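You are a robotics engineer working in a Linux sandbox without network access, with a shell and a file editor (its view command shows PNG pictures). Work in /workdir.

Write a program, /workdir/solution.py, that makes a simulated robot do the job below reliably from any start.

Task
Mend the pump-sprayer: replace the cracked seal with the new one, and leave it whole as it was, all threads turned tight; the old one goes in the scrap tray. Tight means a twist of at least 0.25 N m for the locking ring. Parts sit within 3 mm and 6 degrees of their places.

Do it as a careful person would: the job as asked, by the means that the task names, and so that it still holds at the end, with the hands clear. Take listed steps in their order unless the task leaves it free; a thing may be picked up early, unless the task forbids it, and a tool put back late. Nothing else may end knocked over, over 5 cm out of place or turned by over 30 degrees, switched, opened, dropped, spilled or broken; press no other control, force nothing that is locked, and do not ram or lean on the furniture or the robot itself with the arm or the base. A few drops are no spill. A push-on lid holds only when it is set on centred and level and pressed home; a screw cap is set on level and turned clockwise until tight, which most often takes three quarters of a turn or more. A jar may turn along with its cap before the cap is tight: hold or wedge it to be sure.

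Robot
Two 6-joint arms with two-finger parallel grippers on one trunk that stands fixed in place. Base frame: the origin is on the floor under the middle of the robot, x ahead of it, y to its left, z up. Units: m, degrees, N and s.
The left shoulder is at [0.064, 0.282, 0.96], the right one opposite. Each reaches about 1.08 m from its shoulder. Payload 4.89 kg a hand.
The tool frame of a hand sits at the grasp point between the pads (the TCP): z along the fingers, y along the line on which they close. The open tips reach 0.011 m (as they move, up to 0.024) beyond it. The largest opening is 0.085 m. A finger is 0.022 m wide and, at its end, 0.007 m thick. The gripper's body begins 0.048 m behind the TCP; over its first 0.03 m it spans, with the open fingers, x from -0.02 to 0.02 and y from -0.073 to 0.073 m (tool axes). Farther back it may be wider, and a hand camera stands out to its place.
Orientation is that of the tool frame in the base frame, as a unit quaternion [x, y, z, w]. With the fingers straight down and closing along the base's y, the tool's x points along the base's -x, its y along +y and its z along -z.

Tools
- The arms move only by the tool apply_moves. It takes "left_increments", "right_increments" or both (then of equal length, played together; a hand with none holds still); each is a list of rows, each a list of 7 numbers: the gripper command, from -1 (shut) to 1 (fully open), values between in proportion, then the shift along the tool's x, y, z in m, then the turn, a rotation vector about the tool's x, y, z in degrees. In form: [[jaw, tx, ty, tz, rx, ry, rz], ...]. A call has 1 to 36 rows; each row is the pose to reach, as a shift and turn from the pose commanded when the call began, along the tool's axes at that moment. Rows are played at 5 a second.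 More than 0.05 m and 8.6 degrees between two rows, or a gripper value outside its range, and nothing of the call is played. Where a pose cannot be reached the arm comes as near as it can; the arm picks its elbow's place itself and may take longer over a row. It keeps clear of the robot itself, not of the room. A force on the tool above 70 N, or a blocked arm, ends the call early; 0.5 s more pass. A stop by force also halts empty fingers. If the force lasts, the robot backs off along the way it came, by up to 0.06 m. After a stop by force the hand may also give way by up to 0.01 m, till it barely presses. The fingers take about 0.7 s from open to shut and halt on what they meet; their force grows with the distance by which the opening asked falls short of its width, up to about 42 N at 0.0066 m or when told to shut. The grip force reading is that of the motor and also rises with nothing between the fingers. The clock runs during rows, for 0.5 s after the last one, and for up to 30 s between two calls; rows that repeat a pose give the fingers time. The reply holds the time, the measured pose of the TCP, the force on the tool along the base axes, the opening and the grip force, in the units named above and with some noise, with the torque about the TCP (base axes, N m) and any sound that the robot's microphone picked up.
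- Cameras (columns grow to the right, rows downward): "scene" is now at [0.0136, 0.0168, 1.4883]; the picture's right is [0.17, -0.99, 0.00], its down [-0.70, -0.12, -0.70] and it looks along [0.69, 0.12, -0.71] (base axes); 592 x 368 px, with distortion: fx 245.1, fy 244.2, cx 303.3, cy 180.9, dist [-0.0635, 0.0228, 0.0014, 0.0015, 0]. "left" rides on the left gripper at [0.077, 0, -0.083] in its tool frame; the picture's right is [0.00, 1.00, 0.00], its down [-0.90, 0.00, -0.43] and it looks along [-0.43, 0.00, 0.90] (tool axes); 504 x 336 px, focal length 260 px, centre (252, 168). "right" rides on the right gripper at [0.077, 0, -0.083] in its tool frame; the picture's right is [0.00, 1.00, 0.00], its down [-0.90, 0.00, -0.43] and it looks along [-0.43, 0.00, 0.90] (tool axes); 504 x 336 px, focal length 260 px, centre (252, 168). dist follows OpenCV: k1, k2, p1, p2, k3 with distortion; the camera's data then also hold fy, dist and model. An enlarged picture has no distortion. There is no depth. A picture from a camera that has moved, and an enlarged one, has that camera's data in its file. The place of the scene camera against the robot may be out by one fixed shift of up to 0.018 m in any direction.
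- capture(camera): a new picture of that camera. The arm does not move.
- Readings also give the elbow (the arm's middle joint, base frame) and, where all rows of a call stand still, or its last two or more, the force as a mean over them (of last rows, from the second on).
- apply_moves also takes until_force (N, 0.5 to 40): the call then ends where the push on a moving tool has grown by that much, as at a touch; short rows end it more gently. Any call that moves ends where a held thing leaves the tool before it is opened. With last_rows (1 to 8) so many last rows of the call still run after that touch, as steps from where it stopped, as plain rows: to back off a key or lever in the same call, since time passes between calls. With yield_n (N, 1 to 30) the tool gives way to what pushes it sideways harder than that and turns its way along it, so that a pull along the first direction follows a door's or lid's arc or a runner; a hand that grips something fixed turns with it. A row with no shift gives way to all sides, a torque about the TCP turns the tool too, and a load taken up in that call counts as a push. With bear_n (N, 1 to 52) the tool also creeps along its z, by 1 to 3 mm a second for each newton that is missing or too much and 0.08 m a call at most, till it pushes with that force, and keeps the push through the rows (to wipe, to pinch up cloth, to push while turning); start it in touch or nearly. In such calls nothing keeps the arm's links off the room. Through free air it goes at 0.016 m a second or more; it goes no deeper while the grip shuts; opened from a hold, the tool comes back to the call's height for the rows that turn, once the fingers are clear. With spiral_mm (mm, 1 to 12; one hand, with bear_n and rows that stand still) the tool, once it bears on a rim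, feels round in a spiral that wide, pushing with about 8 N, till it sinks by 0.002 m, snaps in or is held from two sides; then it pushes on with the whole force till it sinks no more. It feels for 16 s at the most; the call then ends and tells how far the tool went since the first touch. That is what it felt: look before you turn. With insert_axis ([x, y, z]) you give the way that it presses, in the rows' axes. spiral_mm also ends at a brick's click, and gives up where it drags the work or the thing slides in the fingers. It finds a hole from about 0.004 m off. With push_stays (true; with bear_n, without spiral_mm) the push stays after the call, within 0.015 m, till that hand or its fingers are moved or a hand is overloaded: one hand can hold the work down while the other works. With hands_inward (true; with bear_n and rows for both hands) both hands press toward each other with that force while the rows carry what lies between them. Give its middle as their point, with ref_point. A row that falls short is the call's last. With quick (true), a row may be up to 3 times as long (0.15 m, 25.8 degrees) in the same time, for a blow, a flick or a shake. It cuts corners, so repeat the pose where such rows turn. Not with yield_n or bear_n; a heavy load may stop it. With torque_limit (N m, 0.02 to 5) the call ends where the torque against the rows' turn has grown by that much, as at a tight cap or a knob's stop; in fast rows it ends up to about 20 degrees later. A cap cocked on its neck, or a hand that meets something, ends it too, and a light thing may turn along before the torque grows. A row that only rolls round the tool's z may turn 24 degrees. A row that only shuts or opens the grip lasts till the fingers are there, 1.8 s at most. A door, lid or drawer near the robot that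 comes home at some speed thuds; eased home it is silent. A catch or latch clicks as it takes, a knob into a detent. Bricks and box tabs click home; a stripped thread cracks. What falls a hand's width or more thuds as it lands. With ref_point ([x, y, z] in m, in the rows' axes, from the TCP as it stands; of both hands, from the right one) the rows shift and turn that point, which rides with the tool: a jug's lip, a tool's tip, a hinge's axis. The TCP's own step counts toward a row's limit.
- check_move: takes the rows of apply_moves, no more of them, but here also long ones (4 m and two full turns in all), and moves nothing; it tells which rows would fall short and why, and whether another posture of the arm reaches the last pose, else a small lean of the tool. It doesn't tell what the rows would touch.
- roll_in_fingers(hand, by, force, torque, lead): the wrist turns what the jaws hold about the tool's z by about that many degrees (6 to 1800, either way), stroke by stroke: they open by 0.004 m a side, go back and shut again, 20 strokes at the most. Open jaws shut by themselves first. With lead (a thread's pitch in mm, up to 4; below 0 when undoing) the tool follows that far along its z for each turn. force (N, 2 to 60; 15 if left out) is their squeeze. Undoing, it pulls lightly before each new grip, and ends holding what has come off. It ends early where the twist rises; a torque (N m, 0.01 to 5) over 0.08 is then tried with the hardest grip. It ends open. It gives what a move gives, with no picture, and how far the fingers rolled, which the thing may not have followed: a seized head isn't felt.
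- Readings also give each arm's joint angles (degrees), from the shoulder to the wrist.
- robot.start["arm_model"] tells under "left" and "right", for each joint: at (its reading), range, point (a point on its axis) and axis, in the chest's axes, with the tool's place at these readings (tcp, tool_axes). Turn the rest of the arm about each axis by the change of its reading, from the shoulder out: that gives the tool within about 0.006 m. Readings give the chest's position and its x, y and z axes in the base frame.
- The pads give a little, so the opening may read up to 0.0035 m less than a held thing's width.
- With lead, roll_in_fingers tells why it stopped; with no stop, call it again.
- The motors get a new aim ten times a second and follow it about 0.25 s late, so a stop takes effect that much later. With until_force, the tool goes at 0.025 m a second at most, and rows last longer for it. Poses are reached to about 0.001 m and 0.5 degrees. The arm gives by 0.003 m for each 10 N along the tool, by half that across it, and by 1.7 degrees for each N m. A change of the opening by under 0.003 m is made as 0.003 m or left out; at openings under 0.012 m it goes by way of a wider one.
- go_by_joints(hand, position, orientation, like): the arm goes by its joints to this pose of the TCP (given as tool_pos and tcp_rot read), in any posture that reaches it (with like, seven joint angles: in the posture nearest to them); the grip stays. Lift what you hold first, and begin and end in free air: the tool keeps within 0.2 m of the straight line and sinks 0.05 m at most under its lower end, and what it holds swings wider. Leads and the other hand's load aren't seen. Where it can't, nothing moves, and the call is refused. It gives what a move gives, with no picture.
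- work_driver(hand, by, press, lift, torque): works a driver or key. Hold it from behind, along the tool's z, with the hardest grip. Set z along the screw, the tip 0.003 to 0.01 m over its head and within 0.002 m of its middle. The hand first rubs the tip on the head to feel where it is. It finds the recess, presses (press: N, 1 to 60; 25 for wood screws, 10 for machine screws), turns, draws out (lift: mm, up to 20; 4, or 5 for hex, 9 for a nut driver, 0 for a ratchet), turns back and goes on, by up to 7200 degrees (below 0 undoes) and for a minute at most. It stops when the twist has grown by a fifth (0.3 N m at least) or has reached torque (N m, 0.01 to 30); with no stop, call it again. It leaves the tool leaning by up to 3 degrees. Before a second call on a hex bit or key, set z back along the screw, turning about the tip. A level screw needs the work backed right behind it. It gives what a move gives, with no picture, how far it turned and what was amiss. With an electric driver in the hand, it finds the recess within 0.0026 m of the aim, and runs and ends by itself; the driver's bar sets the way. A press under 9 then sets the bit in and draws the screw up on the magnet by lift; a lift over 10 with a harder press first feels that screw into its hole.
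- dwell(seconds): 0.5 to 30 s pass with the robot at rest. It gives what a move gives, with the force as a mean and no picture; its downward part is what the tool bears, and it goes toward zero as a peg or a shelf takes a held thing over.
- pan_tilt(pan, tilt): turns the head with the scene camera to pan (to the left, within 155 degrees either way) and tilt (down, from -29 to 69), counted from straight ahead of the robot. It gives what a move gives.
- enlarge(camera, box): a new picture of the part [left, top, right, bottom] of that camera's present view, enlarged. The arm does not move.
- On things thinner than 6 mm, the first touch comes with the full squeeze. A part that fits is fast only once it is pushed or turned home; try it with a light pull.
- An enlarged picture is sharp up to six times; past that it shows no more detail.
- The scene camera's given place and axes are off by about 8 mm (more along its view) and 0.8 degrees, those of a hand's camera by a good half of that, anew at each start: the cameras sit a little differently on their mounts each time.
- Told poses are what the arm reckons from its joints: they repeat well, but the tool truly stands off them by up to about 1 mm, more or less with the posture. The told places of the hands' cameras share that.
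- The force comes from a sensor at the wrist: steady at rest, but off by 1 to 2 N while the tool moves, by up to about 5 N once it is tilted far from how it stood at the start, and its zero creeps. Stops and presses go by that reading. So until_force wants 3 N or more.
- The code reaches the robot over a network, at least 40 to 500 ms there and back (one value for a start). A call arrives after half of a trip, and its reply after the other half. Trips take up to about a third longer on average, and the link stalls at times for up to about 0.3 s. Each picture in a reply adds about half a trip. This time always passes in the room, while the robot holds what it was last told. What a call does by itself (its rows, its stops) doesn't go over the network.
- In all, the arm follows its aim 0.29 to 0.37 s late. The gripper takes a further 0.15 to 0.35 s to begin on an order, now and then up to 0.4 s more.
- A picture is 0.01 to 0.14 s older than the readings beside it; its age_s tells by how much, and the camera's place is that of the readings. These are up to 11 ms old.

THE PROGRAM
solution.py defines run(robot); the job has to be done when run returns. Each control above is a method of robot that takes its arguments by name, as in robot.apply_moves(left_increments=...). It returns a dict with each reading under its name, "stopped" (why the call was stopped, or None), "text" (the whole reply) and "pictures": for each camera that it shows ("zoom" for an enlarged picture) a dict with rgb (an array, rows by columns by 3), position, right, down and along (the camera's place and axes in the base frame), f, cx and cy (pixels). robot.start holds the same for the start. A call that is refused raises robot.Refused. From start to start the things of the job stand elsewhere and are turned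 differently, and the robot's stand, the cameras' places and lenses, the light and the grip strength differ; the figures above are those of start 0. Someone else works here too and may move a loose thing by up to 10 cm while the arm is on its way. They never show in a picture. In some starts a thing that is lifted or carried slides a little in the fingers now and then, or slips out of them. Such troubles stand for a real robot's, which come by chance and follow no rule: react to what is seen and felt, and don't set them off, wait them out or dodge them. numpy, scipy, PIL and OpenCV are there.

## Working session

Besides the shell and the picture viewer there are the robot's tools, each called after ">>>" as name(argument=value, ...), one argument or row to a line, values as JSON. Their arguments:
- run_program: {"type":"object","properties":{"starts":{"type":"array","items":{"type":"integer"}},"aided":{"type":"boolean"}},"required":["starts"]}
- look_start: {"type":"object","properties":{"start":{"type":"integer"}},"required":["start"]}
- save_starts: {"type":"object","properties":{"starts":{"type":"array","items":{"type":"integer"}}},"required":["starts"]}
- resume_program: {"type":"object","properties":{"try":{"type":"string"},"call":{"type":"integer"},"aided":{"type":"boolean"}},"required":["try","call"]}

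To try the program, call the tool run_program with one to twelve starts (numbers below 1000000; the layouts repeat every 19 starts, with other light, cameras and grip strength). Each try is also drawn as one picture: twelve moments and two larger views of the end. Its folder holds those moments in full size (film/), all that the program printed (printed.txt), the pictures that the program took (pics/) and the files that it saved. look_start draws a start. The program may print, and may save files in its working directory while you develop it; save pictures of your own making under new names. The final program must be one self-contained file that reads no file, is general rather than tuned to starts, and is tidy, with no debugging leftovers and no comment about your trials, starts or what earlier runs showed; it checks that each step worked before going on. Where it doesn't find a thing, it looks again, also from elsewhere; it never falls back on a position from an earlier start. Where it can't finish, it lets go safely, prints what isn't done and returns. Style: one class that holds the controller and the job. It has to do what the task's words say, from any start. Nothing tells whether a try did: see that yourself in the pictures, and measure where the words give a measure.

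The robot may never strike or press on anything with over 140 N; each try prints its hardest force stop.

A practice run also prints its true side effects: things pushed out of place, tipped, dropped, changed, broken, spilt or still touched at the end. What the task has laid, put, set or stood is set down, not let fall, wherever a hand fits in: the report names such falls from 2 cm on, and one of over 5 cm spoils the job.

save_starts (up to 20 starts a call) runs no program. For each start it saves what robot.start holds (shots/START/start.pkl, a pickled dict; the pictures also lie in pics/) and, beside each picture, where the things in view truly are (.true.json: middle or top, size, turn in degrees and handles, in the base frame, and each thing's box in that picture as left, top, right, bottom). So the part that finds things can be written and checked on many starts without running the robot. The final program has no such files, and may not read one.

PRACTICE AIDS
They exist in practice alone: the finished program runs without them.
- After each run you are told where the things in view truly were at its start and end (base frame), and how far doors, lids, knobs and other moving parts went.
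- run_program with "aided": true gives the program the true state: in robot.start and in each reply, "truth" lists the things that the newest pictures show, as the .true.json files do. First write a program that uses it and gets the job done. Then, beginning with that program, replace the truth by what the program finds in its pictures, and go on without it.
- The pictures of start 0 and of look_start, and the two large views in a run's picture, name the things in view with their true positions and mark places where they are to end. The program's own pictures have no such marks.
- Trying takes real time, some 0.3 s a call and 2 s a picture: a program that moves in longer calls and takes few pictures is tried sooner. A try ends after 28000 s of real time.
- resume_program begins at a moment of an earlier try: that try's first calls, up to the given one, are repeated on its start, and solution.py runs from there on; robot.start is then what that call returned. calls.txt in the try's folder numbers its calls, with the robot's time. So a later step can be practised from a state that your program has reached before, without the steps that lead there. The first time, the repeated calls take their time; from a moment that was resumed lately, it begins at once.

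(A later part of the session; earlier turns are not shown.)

View /workdir/tmp/s.png

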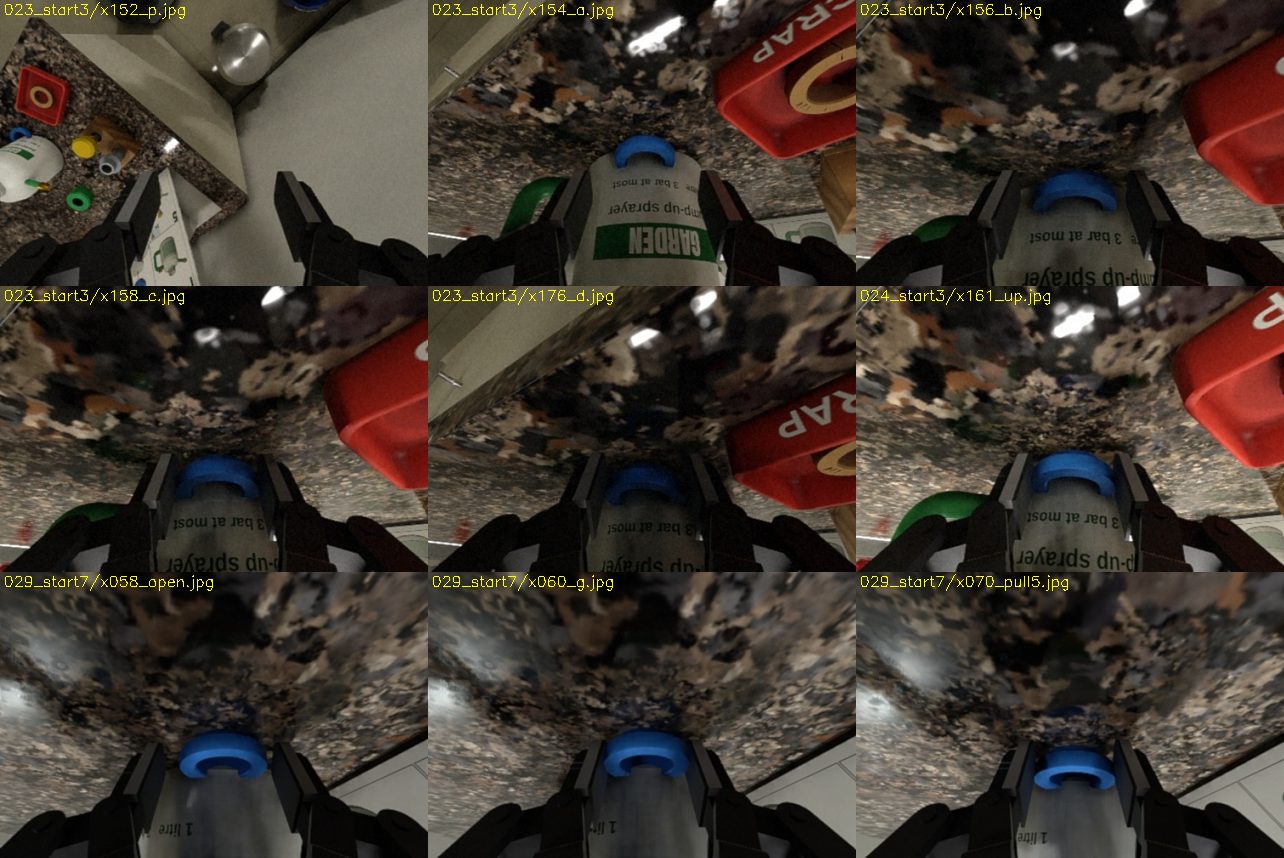

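>>> run_program(
  starts=[380,381,382,384,388,389,390,391,394,396],
  aided=false,
)

```text
start 380: the program ran to its end; ended at 1275 s after 422 calls; force stops 0; side effects: none; picture: runs/050_start380/film.png
truly, at the start (base frame, m): pump sprayer tank middle [0.627, 0.055, 0.985], turned -60.0 degrees; new seal middle [0.535, 0.038, 0.917], turned 116.0 degrees; pump barrel middle [0.625, 0.058, 1.036], turned -60.0 degrees; pump plunger middle [0.625, 0.058, 1.069], turned -60.0 degrees; locking ring middle [0.625, 0.058, 1.061], turned -60.0 degrees; scrap top [0.411, 0.131, 0.914], turned -67.0 degrees; scrap tray middle [0.411, 0.131, 0.922], turned -67.0 degrees; parts block middle [0.497, 0.257, 0.935], turned -45.0 degrees
truly, at the end (base frame, m): pump sprayer tank middle [0.627, 0.055, 0.985], turned -61.0 degrees; pump barrel middle [0.625, 0.059, 1.036], turned -30.0 degrees; pump plunger middle [0.625, 0.058, 1.069], turned -57.0 degrees; locking ring middle [0.625, 0.058, 1.061], turned -114.0 degrees; cracked seal middle [0.412, 0.127, 0.921], turned -176.0 degrees; scrap top [0.414, 0.127, 0.914], turned -61.0 degrees; parts block middle [0.497, 0.257, 0.935], turned -45.0 degrees
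truly, parts that move: sink unit cupboard door turns from 0 (shut) to 94 (open) degrees: 0 at the start, 0 to 0 on the way, 0 at the end
Trying again: the left hand was stopped: stopped in row 1 (left hand): the held thing left the tool; the commanded pose is now the measured one.
Trying again: the old seal does not sit right.
Trying again: the left hand was stopped: stopped in row 1 (left hand): the held thing left the tool; the commanded pose is now the measured one.
The sprayer has its new seal and is whole again; the old seal is in the tray.

start 381: the program ran to its end; ended at 836 s after 319 calls; force stops 0; side effects: none; picture: runs/050_start381/film.png
truly, at the start (base frame, m): pump sprayer tank middle [0.679, -0.061, 0.985], turned -70.0 degrees; new seal middle [0.557, -0.116, 0.917], turned 121.0 degrees; pump barrel middle [0.678, -0.057, 1.036], turned -70.0 degrees; pump plunger middle [0.678, -0.057, 1.069], turned -70.0 degrees; locking ring middle [0.678, -0.057, 1.061], turned -70.0 degrees; scrap top [0.434, 0.041, 0.914], turned -69.0 degrees; scrap tray middle [0.434, 0.041, 0.922], turned -69.0 degrees; parts block middle [0.532, 0.151, 0.935], turned -45.0 degrees
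truly, at the end (base frame, m): pump sprayer tank middle [0.679, -0.06, 0.985], turned -71.0 degrees; pump barrel middle [0.678, -0.057, 1.036], turned -133.0 degrees; pump plunger middle [0.678, -0.056, 1.069], turned -78.0 degrees; locking ring middle [0.678, -0.056, 1.061], turned 26.0 degrees; cracked seal middle [0.438, 0.035, 0.921], turned -83.0 degrees; scrap top [0.434, 0.041, 0.914], turned -69.0 degrees
truly, parts that move: sink unit cupboard door turns from 0 (shut) to 94 (open) degrees: 0 at the start, 0 to 0 on the way, 0 at the end
The sprayer has its new seal and is whole again; the old seal is in the tray.

start 382: the program ran to its end; ended at 822 s after 313 calls; force stops 0; side effects: none; picture: runs/050_start382/film.png
truly, at the start (base frame, m): pump sprayer tank middle [0.659, 0.006, 0.985], turned 0.0 degrees; new seal middle [0.568, -0.039, 0.917], turned 171.0 degrees; pump barrel middle [0.655, 0.006, 1.036], turned 0.0 degrees; pump plunger middle [0.655, 0.006, 1.069], turned 0.0 degrees; locking ring middle [0.655, 0.006, 1.061], turned 0.0 degrees; scrap top [0.41, 0.115, 0.914], turned -56.0 degrees; scrap tray middle [0.41, 0.115, 0.922], turned -56.0 degrees; parts block middle [0.497, 0.257, 0.935], turned -45.0 degrees
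truly, at the end (base frame, m): pump sprayer tank middle [0.659, 0.007, 0.985], turned 0.0 degrees; pump barrel middle [0.656, 0.007, 1.036], turned -16.0 degrees; pump plunger middle [0.656, 0.007, 1.069], turned 3.0 degrees; locking ring middle [0.656, 0.007, 1.061], turned 51.0 degrees; cracked seal middle [0.405, 0.116, 0.921], turned -70.0 degrees; scrap top [0.411, 0.115, 0.914], turned -56.0 degrees; parts block middle [0.497, 0.257, 0.935], turned -45.0 degrees
truly, parts that move: sink unit cupboard door turns from 0 (shut) to 94 (open) degrees: 0 at the start, 0 to 0 on the way, 0 at the end
The sprayer has its new seal and is whole again; the old seal is in the tray.

start 384: the program ran to its end; ended at 1478 s after 402 calls; force stops 0; side effects: ps old seal on the floor; ps old seal was dropped, not set down; picture: runs/050_start384/film.png
truly, at the start (base frame, m): pump sprayer tank middle [0.731, -0.029, 0.985], turned -24.0 degrees; new seal middle [0.703, -0.101, 0.917], turned 157.0 degrees; pump barrel middle [0.728, -0.028, 1.036], turned -24.0 degrees; pump plunger middle [0.728, -0.028, 1.069], turned -24.0 degrees; locking ring middle [0.728, -0.028, 1.061], turned -24.0 degrees; scrap top [0.506, -0.071, 0.914], turned -48.0 degrees; scrap tray middle [0.506, -0.071, 0.922], turned -48.0 degrees; parts block middle [0.532, 0.151, 0.935], turned -45.0 degrees
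truly, at the end (base frame, m): pump sprayer tank middle [0.701, 0.094, 0.985], turned -69.0 degrees; new seal middle [0.703, -0.101, 0.917], turned 157.0 degrees; pump barrel middle [0.553, 0.171, 0.967], turned -105.0 degrees; pump plunger middle [0.513, 0.13, 0.964], turned -75.0 degrees; locking ring middle [0.579, 0.033, 0.925], turned 15.0 degrees; cracked seal middle [-0.03, 0.517, 0.007], turned 55.0 degrees; scrap top [0.506, -0.071, 0.914], turned -48.0 degrees
truly, parts that move: sink unit cupboard door turns from 0 (shut) to 94 (open) degrees: 0 at the start, 0 to 0 on the way, 0 at the end
Trying again: the old seal does not sit right.
Trying again: the old seal is nowhere to be seen.
Trying again: the old seal is nowhere to be seen.
Trying again: the left hand cannot get at the old seal.
Trying again: the right hand cannot get at the old seal.
Trying again: the right hand cannot get at the old seal.
Stopped: the right hand cannot get at the old seal. Not done: old seal to the tray, new seal to the tank, barrel to the tank, ring to the tank, plunger to the tank.

start 388: the program ran to its end; ended at 934 s after 356 calls; force stops 0; side effects: none; picture: runs/050_start388/film.png
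truly, at the start (base frame, m): pump sprayer tank middle [0.602, 0.027, 0.985], turned -43.0 degrees; new seal middle [0.59, -0.058, 0.917], turned 157.0 degrees; pump barrel middle [0.599, 0.029, 1.036], turned -43.0 degrees; pump plunger middle [0.599, 0.029, 1.069], turned -43.0 degrees; locking ring middle [0.599, 0.029, 1.061], turned -43.0 degrees; scrap top [0.405, 0.014, 0.914], turned -44.0 degrees; parts block middle [0.426, 0.257, 0.935], turned -45.0 degrees; scrap tray middle [0.405, 0.014, 0.922], turned -44.0 degrees; leaflet middle [0.734, 0.242, 1.043], turned -55.0 degrees
truly, at the end (base frame, m): pump sprayer tank middle [0.602, 0.028, 0.985], turned -45.0 degrees; pump barrel middle [0.6, 0.031, 1.036], turned -10.0 degrees; pump plunger middle [0.6, 0.031, 1.069], turned -45.0 degrees; locking ring middle [0.599, 0.031, 1.061], turned 38.0 degrees; cracked seal middle [0.405, 0.013, 0.921], turned -76.0 degrees; scrap top [0.405, 0.014, 0.914], turned -44.0 degrees; parts block middle [0.426, 0.257, 0.935], turned -45.0 degrees
truly, parts that move: sink unit cupboard door turns from 0 (shut) to 94 (open) degrees: 0 at the start, 0 to 0 on the way, 0 at the end
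Trying again: the barrel does not come free.
The sprayer has its new seal and is whole again; the old seal is in the tray.

start 389: the program ran to its end; ended at 814 s after 319 calls; force stops 0; side effects: none; picture: runs/050_start389/film.png
truly, at the start (base frame, m): pump sprayer tank middle [0.691, -0.178, 0.985], turned -30.0 degrees; new seal middle [0.615, -0.136, 0.917], turned 128.0 degrees; pump barrel middle [0.688, -0.176, 1.036], turned -30.0 degrees; pump plunger middle [0.688, -0.176, 1.069], turned -30.0 degrees; locking ring middle [0.688, -0.176, 1.061], turned -30.0 degrees; scrap top [0.451, 0.02, 0.914], turned -47.0 degrees; parts block middle [0.497, 0.186, 0.935], turned -45.0 degrees; scrap tray middle [0.451, 0.02, 0.922], turned -47.0 degrees
truly, at the end (base frame, m): pump sprayer tank middle [0.691, -0.179, 0.985], turned -29.0 degrees; pump barrel middle [0.688, -0.177, 1.036], turned -91.0 degrees; pump plunger middle [0.689, -0.178, 1.069], turned -30.0 degrees; locking ring middle [0.688, -0.177, 1.061], turned 67.0 degrees; cracked seal middle [0.451, 0.019, 0.921], turned -48.0 degrees; scrap top [0.451, 0.019, 0.914], turned -47.0 degrees
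truly, parts that move: sink unit cupboard door turns from 0 (shut) to 94 (open) degrees: 0 at the start, 0 to 0 on the way, 0 at the end
The sprayer has its new seal and is whole again; the old seal is in the tray.

start 390: the program ran to its end; ended at 849 s after 310 calls; force stops 0; side effects: none; picture: runs/050_start390/film.png
truly, at the start (base frame, m): pump sprayer tank middle [0.689, 0.033, 0.985], turned -41.0 degrees; new seal middle [0.624, -0.146, 0.917], turned 137.0 degrees; pump barrel middle [0.686, 0.035, 1.036], turned -41.0 degrees; pump plunger middle [0.686, 0.035, 1.069], turned -41.0 degrees; locking ring middle [0.686, 0.035, 1.061], turned -41.0 degrees; scrap top [0.466, -0.027, 0.914], turned -65.0 degrees; scrap tray middle [0.466, -0.027, 0.922], turned -65.0 degrees; parts block middle [0.497, 0.186, 0.935], turned -45.0 degrees
truly, at the end (base frame, m): pump sprayer tank middle [0.688, 0.033, 0.985], turned -42.0 degrees; pump barrel middle [0.686, 0.035, 1.036], turned -90.0 degrees; pump plunger middle [0.685, 0.035, 1.069], turned -41.0 degrees; locking ring middle [0.685, 0.035, 1.061], turned 55.0 degrees; cracked seal middle [0.467, -0.029, 0.921], turned -80.0 degrees; scrap top [0.462, -0.025, 0.914], turned -65.0 degrees
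truly, parts that move: sink unit cupboard door turns from 0 (shut) to 94 (open) degrees: 0 at the start, 0 to 0 on the way, 0 at the end
The sprayer has its new seal and is whole again; the old seal is in the tray.

start 391: the program ran to its end; ended at 791 s after 313 calls; force stops 0; side effects: none; picture: runs/050_start391/film.png
truly, at the start (base frame, m): pump sprayer tank middle [0.514, 0.126, 0.985], turned -48.0 degrees; new seal middle [0.501, 0.038, 0.917], turned 121.0 degrees; pump barrel middle [0.512, 0.128, 1.036], turned -48.0 degrees; pump plunger middle [0.512, 0.128, 1.069], turned -48.0 degrees; locking ring middle [0.512, 0.128, 1.061], turned -48.0 degrees; scrap top [0.332, 0.101, 0.914], turned -26.0 degrees; parts block middle [0.426, 0.257, 0.935], turned -45.0 degrees; scrap tray middle [0.332, 0.101, 0.922], turned -26.0 degrees; leaflet middle [0.725, 0.263, 1.043], turned -36.0 degrees
truly, at the end (base frame, m): pump sprayer tank middle [0.515, 0.127, 0.985], turned -48.0 degrees; pump barrel middle [0.512, 0.129, 1.036], turned -19.0 degrees; pump plunger middle [0.513, 0.13, 1.069], turned -44.0 degrees; locking ring middle [0.512, 0.129, 1.061], turned -59.0 degrees; cracked seal middle [0.329, 0.105, 0.921], turned -55.0 degrees; scrap top [0.333, 0.101, 0.914], turned -26.0 degrees; parts block middle [0.426, 0.257, 0.935], turned -45.0 degrees
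truly, parts that move: sink unit cupboard door turns from 0 (shut) to 94 (open) degrees: 0 at the start, 0 to 0 on the way, 0 at the end
The sprayer has its new seal and is whole again; the old seal is in the tray.

start 394: the program ran to its end; ended at 753 s after 288 calls; force stops 0; side effects: none; picture: runs/050_start394/film.png
truly, at the start (base frame, m): pump sprayer tank middle [0.575, -0.014, 0.985], turned -99.0 degrees; new seal middle [0.444, -0.168, 0.917], turned 112.0 degrees; pump barrel middle [0.576, -0.01, 1.036], turned -98.0 degrees; pump plunger middle [0.576, -0.01, 1.069], turned -99.0 degrees; locking ring middle [0.576, -0.01, 1.061], turned -99.0 degrees; scrap top [0.454, 0.216, 0.914], turned -106.0 degrees; scrap tray middle [0.454, 0.216, 0.922], turned -106.0 degrees; parts block middle [0.633, 0.23, 0.935], turned -90.0 degrees
truly, at the end (base frame, m): pump sprayer tank middle [0.574, -0.014, 0.985], turned -99.0 degrees; pump barrel middle [0.574, -0.01, 1.036], turned 170.0 degrees; pump plunger middle [0.574, -0.009, 1.069], turned -110.0 degrees; locking ring middle [0.574, -0.01, 1.061], turned -18.0 degrees; cracked seal middle [0.453, 0.209, 0.921], turned -92.0 degrees; scrap top [0.454, 0.216, 0.914], turned -106.0 degrees; scrap tray middle [0.454, 0.216, 0.922], turned -106.0 degrees
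truly, parts that move: sink unit cupboard door turns from 0 (shut) to 94 (open) degrees: 0 at the start, 0 to 0 on the way, 0 at the end
The sprayer has its new seal and is whole again; the old seal is in the tray.

start 396: the program ran to its end; ended at 762 s after 286 calls; force stops 0; side effects: none; picture: runs/050_start396/film.png
truly, at the start (base frame, m): pump sprayer tank middle [0.401, -0.058, 0.985], turned -53.0 degrees; new seal middle [0.298, -0.131, 0.917], turned 95.0 degrees; pump barrel middle [0.399, -0.055, 1.036], turned -53.0 degrees; pump plunger middle [0.399, -0.055, 1.069], turned -53.0 degrees; locking ring middle [0.399, -0.055, 1.061], turned -53.0 degrees; scrap top [0.296, 0.169, 0.914], turned -100.0 degrees; parts block middle [0.483, 0.18, 0.935], turned -90.0 degrees; scrap tray middle [0.296, 0.169, 0.922], turned -100.0 degrees; leaflet middle [0.699, -0.102, 1.043], turned -82.0 degrees
truly, at the end (base frame, m): pump sprayer tank middle [0.401, -0.056, 0.985], turned -53.0 degrees; pump barrel middle [0.399, -0.054, 1.036], turned -11.0 degrees; pump plunger middle [0.399, -0.054, 1.069], turned -55.0 degrees; locking ring middle [0.398, -0.053, 1.061], turned 44.0 degrees; cracked seal middle [0.297, 0.163, 0.921], turned -125.0 degrees; scrap top [0.296, 0.169, 0.914], turned -100.0 degrees
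truly, parts that move: sink unit cupboard door turns from 0 (shut) to 94 (open) degrees: 0 at the start, 0 to 0 on the way, 0 at the end
The sprayer has its new seal and is whole again; the old seal is in the tray.
```

```bash
cd /workdir; ls runs | tail -15; wc -l src/*.py; ls runs/050_start384 | head -80
```

```text
048_start229
048_start239
048_start240
048_start243
049_start239
050_start380
050_start381
050_start382
050_start384
050_start388
050_start389
050_start390
050_start391
050_start394
050_start396
  177 src/a_head.py
   85 src/b_model.py
  177 src/c_vision.py
  221 src/d_survey.py
  188 src/e_motion.py
  687 src/f_job.py
 1535 total
calls.txt
film
film.png
log.txt
m029_block.jpg
m029_newseal.jpg
m029_tank.jpg
m029_tray.jpg
m033_block.jpg
m033_newseal.jpg
m033_tank.jpg
m033_tray.jpg
m036_tank.jpg
m039_tank.jpg
m047_tank.jpg
m061_block.jpg
m061_newseal.jpg
m061_newseal_FAIL.jpg
m061_tank.jpg
m061_tray.jpg
m064_tank.jpg
m069_plunger.jpg
m069_tank.jpg
m072_plunger.jpg
m072_tank.jpg
m076_plunger.jpg
m079_block.jpg
m080_plunger.jpg
m085_block.jpg
m085_plunger.jpg
m088_ring.jpg
m088_tank.jpg
m091_ring.jpg
m091_tank.jpg
m100_ring.jpg
m100_tank.jpg
m103_ring.jpg
m103_tank.jpg
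m112_ring.jpg
m112_tank.jpg
m115_ring.jpg
m115_tank.jpg
m121_ring.jpg
m124_ring.jpg
m129_ring.jpg
m132_barrel.jpg
m132_tank.jpg
m135_barrel.jpg
m135_tank.jpg
m139_oldseal.jpg
m141_oldseal.jpg
m143_oldseal.jpg
m145_oldseal.jpg
m146_barrel.jpg
m149_block.jpg
m150_barrel.jpg
m155_barrel.jpg
m155_block.jpg
m158_oldseal.jpg
m158_tank.jpg
m161_oldseal.jpg
m161_tank.jpg
m165_oldseal.jpg
m171_tray.jpg
m172_oldseal.jpg
m178_oldseal.jpg
m178_tray_FAIL.jpg
m180_oldseal_FAIL.jpg
m180_tray_FAIL.jpg
m193_block.jpg
m193_newseal.jpg
m193_newseal_FAIL.jpg
m193_ring.jpg
m193_ring_FAIL.jpg
m193_tank.jpg
m193_tray.jpg
m196_oldseal_FAIL.jpg
m196_tray_FAIL.jpg
m200_oldseal.jpg
m200_oldseal_FAIL.jpg
```

```bash
cd /workdir; cat src/f_job.py
```

```text
    # ------------------------------------------------------------------ looking

    def spot_knob(self):
        """The scene camera's place and, judged by its size, that of the plunger's knob: a yellow patch
        over a green one."""
        for pan, tilt in ((None, None), (0, 50), (-35, 45), (35, 45), (0, 25)):
            if pan is not None:
                self.robot.pan_tilt(pan=pan, tilt=tilt)
            masks = self.colour_masks('scene', self.robot.capture(camera='scene')['pictures']['scene'])[1]
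            patches = cv2.connectedComponentsWithStats(masks['yellow'].astype(np.uint8))[2][1:]
            sizes = [min(area, masks['green'][y + h:y + h + w, max(x - w // 2, 0):x + w + w // 2].sum())
                     for x, y, w, h, area in patches]
            if max(sizes, default=0) < 25:
                continue
            x, y, w, h, _ = patches[np.argmax(sizes)]
            size = np.array(masks['yellow'].shape[::-1])
            corner = np.clip((x + w / 2, y + h / 2) - size / 12, 0, size * 5 / 6)
            zoom = self.robot.enlarge(camera='scene', box=[int(v) for v in (*corner, *corner + size / 6)])
            zoom = zoom['pictures']['zoom']
            labels = ndimage.label(self.colour_masks('scene', zoom)[1]['yellow'])[0]
            rows, columns = np.nonzero(labels == np.argmax(np.bincount(labels.ravel(), minlength=2)[1:]) + 1)
            if len(rows) < 200:
                continue
            rays = (zoom['along'] + np.outer(columns - zoom['cx'], zoom['right']) / zoom['f']
                    + np.outer(rows - zoom['cy'], zoom['down']) / zoom['f'])
            rays /= np.linalg.norm(rays, axis=1, keepdims=True)
            distance = GRIPS['plunger'].width / np.ptp(rays @ heading(bearing(rays.mean(0)) + 90))
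            if 0.3 < distance < 1.3:
                return zoom['position'], zoom['position'] + rays.mean(0) * distance
        raise RuntimeError('the sprayer is nowhere to be seen')

    def tour(self, hand, target):
        """Take pictures of a place on the counter from one high viewpoint after another."""
        if not self.steadying:
            self.park(OTHER[hand])
        if not self.held(hand):
            self.openings[hand] = 0.085
        toward = (target - ARM_BASES[hand]) * (1, 1, 0)
        distance, azimuth = min(np.linalg.norm(toward), 0.62), bearing(toward)
        for back, height, turn, tilt in ((0, 0.36, 0, 0), (0, 0.36, -75, 0), (0.08, 0.36, -30, -22),
                                         (0.2, 0.32, 0, 20), (0, 0.36, 75, 0), (0.08, 0.36, 110, -15)):
            place = ARM_BASES[hand] + heading(azimuth) * max(distance - back, 0.36)
            pose = np.r_[place[:2], self.counter + height, azimuth + 180 + turn, tilt, 0]
            if self.reachable(hand, pose) and self.route(hand, pose):
                self.travel(hand, pose)
                yield self.capture(hand)

    def survey(self):
        """Calibrate the hand cameras, map the counter and find the things on it."""
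        for hand in HANDS:
            self.park(hand)
        eye, knob = self.spot_knob()
        self.counter = knob[2] - KNOB
        views = {hand: [] for hand in HANDS}
        for hand in reversed(HANDS):
            for nearer in (1, 1, 0.85):
                aim = knob * (nearer, nearer, 1)
                views[hand] += self.tour(hand, aim)
                calibrated = self.calibrate(hand, views[hand], doubt=0.03)
                knob = eye + (knob - eye) * (self.counter + KNOB - eye[2]) / (knob - eye)[2]
                if calibrated and np.linalg.norm(knob - aim) < 0.12:
                    break
            if not calibrated:
                raise RuntimeError(f'the {hand} camera cannot make out the counter')
        everything = views['left'] + views['right']
        bare = self.bare_counter(everything)
        self.room = ndimage.distance_transform_edt(ndimage.binary_dilation(bare, iterations=30)) * CELL
        self.places['tank'] = (None, frame(knob - UP * KNOB))
        self.places.update({part: ('tank', frame(UP * SEATS[part])) for part in SEATS if part != 'new seal'})
        for name, within in (('tank', 0.1), ('block', 0.55), ('tray', 0.55), ('new seal', 0.55)):
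            self.places.setdefault(name, (None, frame(knob - UP)))
            if not self.detect(name, everything, self.spots(CELL, knob, within)):
                self.find(name, knob, within)
        self.chart(bare)
        self.touch_counter()
        for hand in HANDS:
            self.calibrate(hand, views[hand], doubt=0)
        for name in ('tank', 'block', 'tray', 'new seal'):
            self.measure(name, everything)

    def touch_counter(self):
        """Feel for the counter's exact height with the left fingertips."""
        tips = frame(UP * (self.fingertip(0) + 0.01), (180, 0, 0))
        pose = self.free_place('left', tips, 0.0, self.where('block')[:3, 3])[1]
        self.openings['left'] = 0.0
        self.travel('left', pose)
        if not self.move('left', pose - upward(0.018), step=0.002, until_force=5):
            raise RuntimeError('the counter is not where the cameras put it')
        height = self.pose('left')[2] - self.fingertip(0)
        self.move('left', pose)
        if abs(height - self.counter) < 0.005:
            self.counter = height

    def root(self, name):
        """The thing at the bottom of the stack that a thing belongs to."""
        parent = self.places[name][0]
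        return name if parent is None or parent in HANDS else self.root(parent)

    def top_points(self, name):
        """Points of the upper end of a thing and of what rides on it."""
        points = self.skin(self.group(name))[0]
        return points[points[:, 2] > points[:, 2].max() - 0.06]

    def look(self, hand, name):
        """Measure a thing closely from where the hand is; tell whether it is where it was thought to be."""
        root = self.root(name)
        view = self.enlarge(hand, np.vstack([self.top_points(name), self.skin([name])[0][::9]])
                            if root != 'tank' else self.top_points(root))
        if root in CLOSE_UP:
            found = self.measure(root, [view], CLOSE_UP[root])
            if root == name:
                return found
        play = 0.002 if root in ('tank', 'block') else 0.004
        return self.measure(name, [view], (play, play, 0.003, 2, 2, 0))

    def find(self, name, near=None, within=0.16):
        """Look for a thing that isn't where it was thought to be, from more and more sides."""
        near = self.where(name)[:3, 3] if near is None else near
        for hand in HANDS:
            if hand == 'right' and self.steadying:
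                self.let_go()
            views = []
            for view in self.tour(hand, near):
                views.append(view)
                if len(views) > 1 and self.recognise(name, views, near, within + 0.05 * (len(views) - 2)):
                    self.park(hand)
                    return
        raise RuntimeError(f'the {name} is nowhere to be seen')

    def recognise(self, name, views, near, within):
        """Search views for a thing, first in the places that are made for it and then on the counter."""
        before = self.places[name]
        for site in SITES.get(name, ()):
            if self.locate(site, views):
                self.attach(name, site, self.seat(name, site))
                if self.measure(name, views, (0.003, 0.003, 0.004, 4, 4, 0), least=0.62):
                    return True
                self.places[name] = before
        return self.detect(name, views, self.spots(CELL, near, within))

    def locate(self, name, views):
        """Tell whether views show a thing on the counter, where it stood or not far from there."""
        return (self.measure(name, views, least=0.4) and (name != 'tank' or self.steadying or self.orient(views))
                or self.detect(name, views, self.spots(CELL, self.where(name)[:3, 3], 0.16)))

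    def review(self):
        """After a mishap, find out what the hands still hold and where the things now stand."""
        for hand in HANDS:
            if not self.gripping(hand):
                self.drop(hand)
        views = list(self.tour('left', self.where('tank')[:3, 3]))
        self.park('left')
        for name in [name for name, (parent, _) in self.places.items() if parent is None]:
            if not (self.recognise(name, views, self.where(name)[:3, 3], 0.25) if name in SITES
                    else self.locate(name, views)):
                self.find(name)

    # ------------------------------------------------------------------ taking and setting down

    @staticmethod
    def spun(where, offset):
        """Frames at an offset from a frame, once for every 15 degrees of turn about that frame's axis."""
        return where @ frame(np.zeros((24, 3)), np.outer(np.arange(24) * 15, UP)) @ offset

    def free_place(self, hand, offset, opening, near):
        """The nearest spot on the counter with room around it, and a pose that puts the tool at an offset from it."""
        others = cKDTree(self.skin([name for name in self.places if name not in self.held(hand)])[0][:, :2])
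        spots = self.spots(0.055, every=6)
        gaps = others.query(spots[:, :2])[0]
        open_air = cKDTree(np.vstack([self.fixtures, -UP])[:, :2]).query(spots[:, :2])[0]
        cost = (np.linalg.norm((spots - near)[:, :2], axis=1) + 6 * np.maximum(0.085 - gaps, 0)
                + 6 * np.maximum(0.12 - open_air, 0))
        for index in np.argsort(cost):
            if gaps[index] > 0.05 and self.reachable(hand, np.r_[spots[index, :2], self.counter + 0.2, 180, 0, 0]):
                pose = self.choose(hand, self.spun(frame(spots[index]), offset), opening, UP * 0.15)
                if pose is not None:
                    return frame(spots[index]), pose
        raise RuntimeError('there is no free place on the counter')

    def headroom(self, name, point):
        """How far a thing, with what rides on it, stands up over a point."""
        points = self.skin(self.group(name))[0] - point
        return points[np.hypot(*points[:, :2].T) < 0.03, 2].max(initial=0)

    def hover(self, name, grip):
        """How far a hand has to rise from its grip on a part to be clear of it."""
        return max(0.045, self.headroom(name, grip) + 0.033)

    def hold(self, name):
        """How a thing is gripped; the tank by its ring or, while that is off, by its neck."""
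        return GRIPS['neck' if name == 'tank' and self.places['ring'][0] != 'tank' else name]

    def waist(self, name):
        """Frame of a part at the height where it is gripped. No part is lower than what it stands on."""
        site, where = self.places[name][0], self.where(name).copy()
        where[2, 3] = max(where[2, 3], self.seat(name, site)[2, 3] if site else self.counter)
        return levelled(where @ frame(UP * self.hold(name).height))

    def grasp_pose(self, hand, name, rate=None):
        """The best pose for gripping a part and the rise to hover over it, or None. `rate` adds a cost
        for each of an array of tool frames."""
        hold, waist = self.hold(name), self.waist(name)
        ways = list(itertools.product((0, 10, -10, 18, -18), sorted({hold.aside, -hold.aside})))
        tools = np.vstack([self.spun(waist, tool_frame((0, 0, 0, 0, tilt, 0)) @ frame((0, aside, -hold.depth)))
                           for tilt, aside in ways])
        lean = np.repeat([abs(tilt) for tilt, _ in ways], len(tools) // len(ways))
        rise = self.hover(name, tools[0, :3, 3])
        pose = self.choose(hand, tools, hold.opening, UP * rise, [name] if name != 'tank' else ['ring'],
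                           lean / 6 + (rate(tools) if rate else 0))
        return pose if pose is None else (pose, upward(rise))

    def grasp(self, hand, name, rate=None):
        """Hover over a part, measure it, come down round it and grip it."""
        hold = self.hold(name)
        for _ in range(5):
            self.openings[hand] = hold.opening
            plan = self.grasp_pose(hand, name, rate)
            if plan is None:
                raise RuntimeError(f'the {hand} hand cannot get at the {name}')
            self.travel(hand, plan[0] + plan[1])
            if not self.look(hand, name):
                self.find(name)
                continue
            pose, rise = self.grasp_pose(hand, name, rate) or (np.zeros(6), 0)
            if np.abs(pose - plan[0])[:3].max() > 0.015 or np.abs(pose - plan[0])[3:].max() > 8:
                continue
            self.move(hand, pose + rise)
            centre = self.waist(name)[:3, 3]
            if (not self.move(hand, pose, step=0.005, until_force=7) and self.look(hand, name)
                    and np.linalg.norm(aside := self.waist(name)[:3, 3] - centre) < 0.005):
                self.move(hand, pose + np.r_[aside[:2], 0, 0, 0, 0])
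                if abs(self.grip(hand, hold.squeeze) - hold.width) < 0.004 and self.gripping(hand):
                    self.attach(name, hand, self.waist(name) @ frame(-UP * hold.height))
                    return
                self.grip(hand, hold.opening)
            self.move(hand, self.pose(hand) + rise)
        raise RuntimeError(f'the {name} could not be gripped')

    def release(self, hand, name, site):
        """Open the fingers and rise clear of a part that now rests on a site."""
        self.attach(name, site)
        self.grip(hand, self.hold(name).opening)
        pose = self.pose(hand)
        if self.hold(name).aside:
            self.strip(hand, name)
        self.move(hand, pose + upward(self.hover(name, pose[:3])), step=0.02)

    def strip(self, hand, name):
        """A seal may stay wedged on the finger in its bore: push that finger down through it, and
        see that the seal stays behind."""
        pose = self.pose(hand)
        for force in (15, 20, 25):
            self.move(hand, pose - upward(0.009), step=0.002, until_force=force)
            self.move(hand, pose + upward(0.016), step=0.004)
            if self.look(hand, name) and self.where(name)[2, 3] < pose[2] - 0.021:
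                return

    def take(self, name):
        """Lift a part clear of what it stands in; returns the hand that holds it."""
        site = self.places[name][0]
        if site == 'tank':
            self.steady()
        else:
            self.let_go()
        hand = 'left'
        if self.grasp_pose(hand, name) is None and site != 'tank':
            self.park(hand)
            hand = 'right'
        if (name, site) == ('ring', 'tank'):
            self.unscrew()
        else:
            self.grasp(hand, name)
        pose, foot = self.pose(hand), self.where(name)[:3, 3]
        rise = max(0.03, (self.headroom(site, foot) if site else 0) + 0.012)
        if not (self.draw_barrel(rise) if (name, site) == ('barrel', 'tank') else self.lift(hand, UP * rise)):
            self.lower(hand, name, pose, foot[2] + 0.004)
            self.release(hand, name, site)
            raise RuntimeError(f'the {name} does not come free')
< truncated lines 279-388 >
... 0.003 and abs(above) < 0.003 and lean < 5
        return aside < 0.03 and above < 0.012

    def transfer(self, name, site):
        """Bring a part to its place on a site, or with no site to a free spot, and check it there."""
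        for attempt in range(6):
            try:
                if attempt:
                    self.review()
                    self.make_room()
                hand = self.places[name][0]
                hand = hand if hand in HANDS else self.take(name)
                if name == 'old seal':
                    self.let_go()
                if (name, hand) == ('ring', 'left'):
                    self.steady()
                self.set_down(hand, name, site)
                if (name, site) == ('new seal', 'tank'):
                    self.press_seal(hand)
                if (name, site) == ('ring', 'tank'):
                    self.screw_on()
                    hand = 'left'
                if self.sits(hand, name, site):
                    if hand == 'right':
                        self.park(hand)
                    return
                trouble = f'the {name} does not sit right'
            except RuntimeError as error:
                trouble = str(error)
            print(f'Trying again: {trouble}.')
        raise RuntimeError(trouble)

    def press_seal(self, hand):
        """Push the new seal home with the fingertips on its rim."""
        if not self.look(hand, 'new seal'):
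            raise RuntimeError('the new seal is not on the neck')
        self.grip(hand, 0.03)
        pose = np.r_[self.seat('new seal', 'tank')[:3, 3] + UP * (0.014 + self.fingertip(0.03)), self.pose(hand)[3], 0, 0]
        self.move(hand, pose + upward(0.012))
        self.move(hand, pose - upward(0.012), step=0.002, until_force=15)
        self.move(hand, pose + upward(0.04), step=0.02)
        self.grip(hand, GRIPS['new seal'].opening)

    # ------------------------------------------------------------------ the tank and its ring

    def handle_poses(self):
        """The right hand's pose on the tank's handle, and the one from which it goes there."""
        tool = self.where('tank') @ tool_frame(HANDLE_GRIP)
        return self.as_pose('right', np.array([tool, tool @ frame(-UP * 0.07)]))

    def steady(self):
        """Hold the tank by its handle with the right hand."""
        for _ in range(4):
            if self.steadying:
                return
            self.make_room()
            self.openings['right'] = 0.06
            before = self.handle_poses()[1]
            if self.route('right', before) is None:
                self.park('left')
            self.travel('right', before)
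            if not self.measure('tank', [self.capture('right')], (0.0015, 0.0015, 0.001, 0, 0, 1), least=0.33):
                self.find('tank')
                continue
            grip, ready = self.handle_poses()
            if np.linalg.norm((ready - before)[:3]) > 0.02:
                continue
            self.move('right', ready)
            if not self.move('right', grip, step=0.005, until_force=7):
                self.steadying = 0.012 < self.grip('right', 0.0) < 0.024
            if not self.steadying:
                self.grip('right', 0.06)
                self.move('right', ready, step=0.02)
        if not self.steadying:
            raise RuntimeError("the tank's handle could not be gripped")

    def let_go(self):
        """Take the right hand off the tank's handle and out of the way."""
        if self.steadying:
            self.steadying = False
            self.grip('right', 0.06)
            self.move('right', self.as_pose('right', self.where('right') @ frame(-UP * 0.07)), step=0.02)
            self.park('right')

    def screw(self, degrees, step, **limits):
        """Roll the left hand along the ring's thread, anticlockwise from above for positive degrees.
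        Returns whether the twist stopped it."""
        calls = int(abs(degrees) / step / 33) + 1
        angles = np.linspace(0, -degrees / calls, int(abs(degrees) / calls / step) + 2)[1:]
        angles = np.r_[angles, angles[-1], angles[-1]]
        for _ in range(calls):
            stopped = self.send('left', frame(np.outer(angles / 360 * PITCH, UP), np.outer(angles, UP)), **limits)
            if stopped and 'asked' not in stopped:
                raise RuntimeError(f'the left hand was stopped: {stopped}')
            if stopped:
                return True
        return False

    def grasp_ring(self, twist):
        """Grip the ring on the tank upright, with the wrist wound up to about this angle."""
        def rate(tools):
            poses = self.as_pose('left', tools)
            wound = poses[:, 3] - self.wrist('left', tools)[1]
            upright = -tools[:, :3, 2] @ self.where('ring')[:3, 2] > 0.997
            return np.where(upright, np.abs(wound - twist), np.inf)
        self.grasp('left', 'ring', rate)

    def unscrew(self):
        """Turn the ring to the end of its thread; it is left in the left hand."""
        for stroke in range(3):
            if stroke:
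                self.release('left', 'ring', 'tank')
            self.grasp_ring(-135)
            if self.screw(THREAD / PITCH * 120 + 38, 6, torque_limit=2):
                self.release('left', 'ring', 'tank')
                raise RuntimeError('the ring does not turn')

    def screw_on(self):
        """Turn the ring down its thread, stroke by stroke, till the twist shows that it is tight."""
        self.steady()
        for _ in range(6):
            self.grasp_ring(135)
            end, zero, twist = self.pose('left')[3] - 260, self.read('left', 'ft_torque')[2], 0
            while twist < TIGHT and self.pose('left')[3] > end + 3:
                if self.screw(end - self.pose('left')[3], 3, torque_limit=0.15):
                    for step in range(20):
                        self.screw(-1.5, 2)
                        twist = self.read('left', 'ft_torque')[2] - zero
                        if twist >= TIGHT or (step > 6 and twist < 0.1):
                            break
            self.release('left', 'ring', 'tank')
            if twist >= TIGHT:
                self.let_go()
                return
        raise RuntimeError('the ring does not tighten')

    def bystanders(self):
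        """All that stands on the counter apart from the sprayer."""
        return [member for name, (parent, _) in self.places.items() if parent is None and name != 'tank'
                for member in self.group(name)]

    def tank_at(self, where, distance, angle):
        """Whether the tank stands within a distance and an angle of a frame."""
        offset = np.linalg.inv(where) @ self.where('tank')
        return np.hypot(*offset[:2, 3]) < distance and abs(bearing(offset[:3, 0])) < angle

    def suits(self, where):
        """Whether both hands can do their work on the tank when it stands at this frame."""
        before, self.places['tank'] = self.places['tank'], (None, where)
        holds = self.handle_poses()
        top = self.as_pose('left', where @ tool_frame((0, 0, 0.16, 0, 0, 0)))
        sweep = np.array([np.r_[top[:3], azimuth, 0, 0] for azimuth in
                          self.wrist('left', tool_frame(top))[1] + np.linspace(-150, 150, 13)])
        fine = (self.reachable('right', holds, 0.02).all()
                and self.reachable('left', sweep + upward(0.135), 0.012).all())
        if fine:
            centres, radii = self.balls('right', holds, 0.06)
            aside = cKDTree(self.skin(['block'])[0][:, :2]).query(centres[..., :2])[0] - radii
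            others = cKDTree(np.vstack([self.skin(self.bystanders())[0], self.fixtures]))
            swept, sizes = self.balls('left', sweep, 0.076)
            fine = (aside.min() > 0.09 and (others.query(centres)[0] - radii).min() > 0.015
                    and (others.query(swept)[0] - sizes).min() > 0.015)
        self.places['tank'] = before
        return fine

    def stands(self, near, yaw, within, gap):
        """Frames where the tank would stand on the counter, `gap` clear of the other things, sorted by
        how little they differ from a place and a yaw."""
        spots = np.vstack([near, self.spots(0.07, near, within, every=6)])
        trials = np.array([(*spot, turn) for spot in spots for turn in range(-165, 181, 15)])
        cost = np.linalg.norm(trials[:, :3] - near, axis=1) + np.abs(trials[:, 3]) / 1200
        frames = frame(trials[:, :3], np.outer(trials[:, 3] + yaw, UP))
        others = cKDTree(self.skin(self.bystanders())[0][:, :2])
        gaps = others.query(apply(frames, np.array([(0, 0, 0), (0.105, 0, 0), (-0.105, 0, 0)]))[..., :2])[0]
        clear = (gaps - (0.055, 0.012, 0.012)).min(1) > gap
        return frames[clear][np.argsort(cost[clear])]

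    def carry_cost(self, hand, goal):
        """A function that rates grips on the tank by how well they serve to carry it to a frame."""
        def rate(tools):
            start = self.as_pose(hand, tools)
            end = self.as_pose(hand, goal @ np.linalg.inv(self.where('tank')) @ tools)
            ends = np.stack([end, end + upward(0.07)])
            gaps = self.gauge(hand, self.hold('tank').opening, self.group('tank'), load=False)(end)
            fine = self.reachable(hand, ends, 0.004).all(0) & (gaps.min(1) > 0.01) & (np.abs(end - start)[:, 3] < 181)
            return np.where(fine, 0, np.inf)
        return rate

    def carrier(self, goal):
        """The hand that can carry the tank straight to a frame, if there is one."""
        start = self.where('tank')
        body = apply(np.linalg.inv(start), self.skin(['tank'])[0][::7])
        shares = np.linspace(0, 1, 20)[:, None]
        way = frame(start[:3, 3] + shares * (goal - start)[:3, 3] + UP * CARRY,
                    (bearing(start[:3, 0]) + shares * wrap(bearing(goal[:3, 0]) - bearing(start[:3, 0]))) * UP)
        others = np.vstack([self.skin([name for name in self.bystanders() if name != 'new seal'])[0], self.fixtures])
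        if cKDTree(others).query(apply(way, body), distance_upper_bound=0.01)[0].min() < 0.01:
            return None
        return next((hand for hand in reversed(HANDS)
                     if not self.held(hand) and self.grasp_pose(hand, 'tank', self.carry_cost(hand, goal))), None)

    def shift_tank(self, goals):
        """Carry the tank, just over the counter, to the first of these frames that a hand can bring it to."""
        for hand in HANDS:
            self.park(hand)
        hand, goal = next(((hand, goal) for goal in goals if (hand := self.carrier(goal))), (None, None))
        if hand is None:
            raise RuntimeError('there is no place to carry the sprayer to')
        self.grasp(hand, 'tank', self.carry_cost(hand, goal))
        end, lift = self.as_pose(hand, goal @ np.linalg.inv(self.places['tank'][1])), upward(CARRY)
        try:
            self.move(hand, self.pose(hand) + lift, step=0.005)
            self.move(hand, end + lift, step=0.015)
        finally:
            self.move(hand, self.pose(hand) - lift * 1.3, step=0.003, until_force=6)
            self.release(hand, 'tank', None)
        if not self.measure('tank', [self.capture(hand)]):
            self.find('tank')

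    def bring_tank(self, content, goals):
        """Move the tank, to the frames that `goals` yields, till `content` is with where it stands."""
        for _ in range(4):
            if content():
                return
            try:
                self.shift_tank(goals())
            except RuntimeError as trouble:
                print(f'Trying again: {trouble}.')
                self.find('tank')
        if not content():
            raise RuntimeError('the sprayer could not be moved')

    def make_room(self):
        """Have the tank stand where both hands can work on it and the other things are free."""
        def stands(within, gap):
            where = self.where('tank')
            return self.stands(np.r_[where[:2, 3], self.counter], bearing(where[:3, 0]), within, gap)

        def content():
            return (self.steadying or self.tank_at(self.stand, 0.015, 10)
                    or any(self.tank_at(where, 0.001, 1) and self.suits(where) for where in stands(0, 0.04)[:1]))

        def roomy(where):
            return all(self.suits(where @ frame(shift, UP * turn)) for shift, turn in
                       (((0, 0, 0), 0), ((0.006, 0.006, 0), 4), ((-0.006, -0.006, 0), -4)))
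        self.bring_tank(content, lambda: filter(roomy, stands(0.35, 0.055)))
        self.stand = self.where('tank')

    def put_back(self, home):
        """Stand the tank where it was found, or as near to that as there is room."""
        self.bring_tank(lambda: self.tank_at(home, 0.025, 17),
                        lambda: self.stands(home[:3, 3], bearing(home[:3, 0]), 0.1, 0.004))

    # ------------------------------------------------------------------ the job

    def seal_at_tank(self):
        """Whether the new seal lies so close to the tank that the two may be caught in each other."""
        return np.linalg.norm((self.where('new seal') - self.where('tank'))[:2, 3]) < 0.082

    def mend(self):
        """Do the job; if that fails, let go safely and say what is left."""
        steps = [('plunger', 'block'), ('ring', None), ('barrel', 'block'), ('old seal', 'tray'),
                 ('new seal', 'tank'), ('barrel', 'tank'), ('ring', 'tank'), ('plunger', 'tank')]
        try:
            self.survey()
            found = self.where('tank')
            home = frame((*found[:2, 3], self.counter), UP * bearing(found[:3, 0]))
            wedged = self.seal_at_tank()
            self.make_room()
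            if wedged:
                self.review()
                if self.seal_at_tank():
                    self.attach('new seal', 'tank')
                    self.put_back(home)
                    raise RuntimeError("the new seal is stuck in the tank's wall, so the sprayer is left unopened")
            while steps:
                self.transfer(*steps[0])
                steps.pop(0)
            self.put_back(home)
            print('The sprayer has its new seal and is whole again; the old seal is in the tray.')
        except (RuntimeError, self.robot.Refused) as trouble:
            undone = [f'{name} to the {site or "counter"}' for name, site in steps] or ['sprayer back to its place']
            print(f'Stopped: {trouble}. Not done: {", ".join(undone)}.')
        self.withdraw()

    def withdraw(self):
        """Set down whatever is held and take both hands away."""
        for hand in HANDS:
            try:
                for name in self.held(hand)[:1]:
                    self.set_down(hand, name, None)
                if hand == 'right':
                    self.let_go()
                self.park(hand)
            except (RuntimeError, self.robot.Refused) as trouble:
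                print(f'The {hand} hand could not be taken away: {trouble}.')


def run(robot):
    SprayerMender(robot).mend()
```

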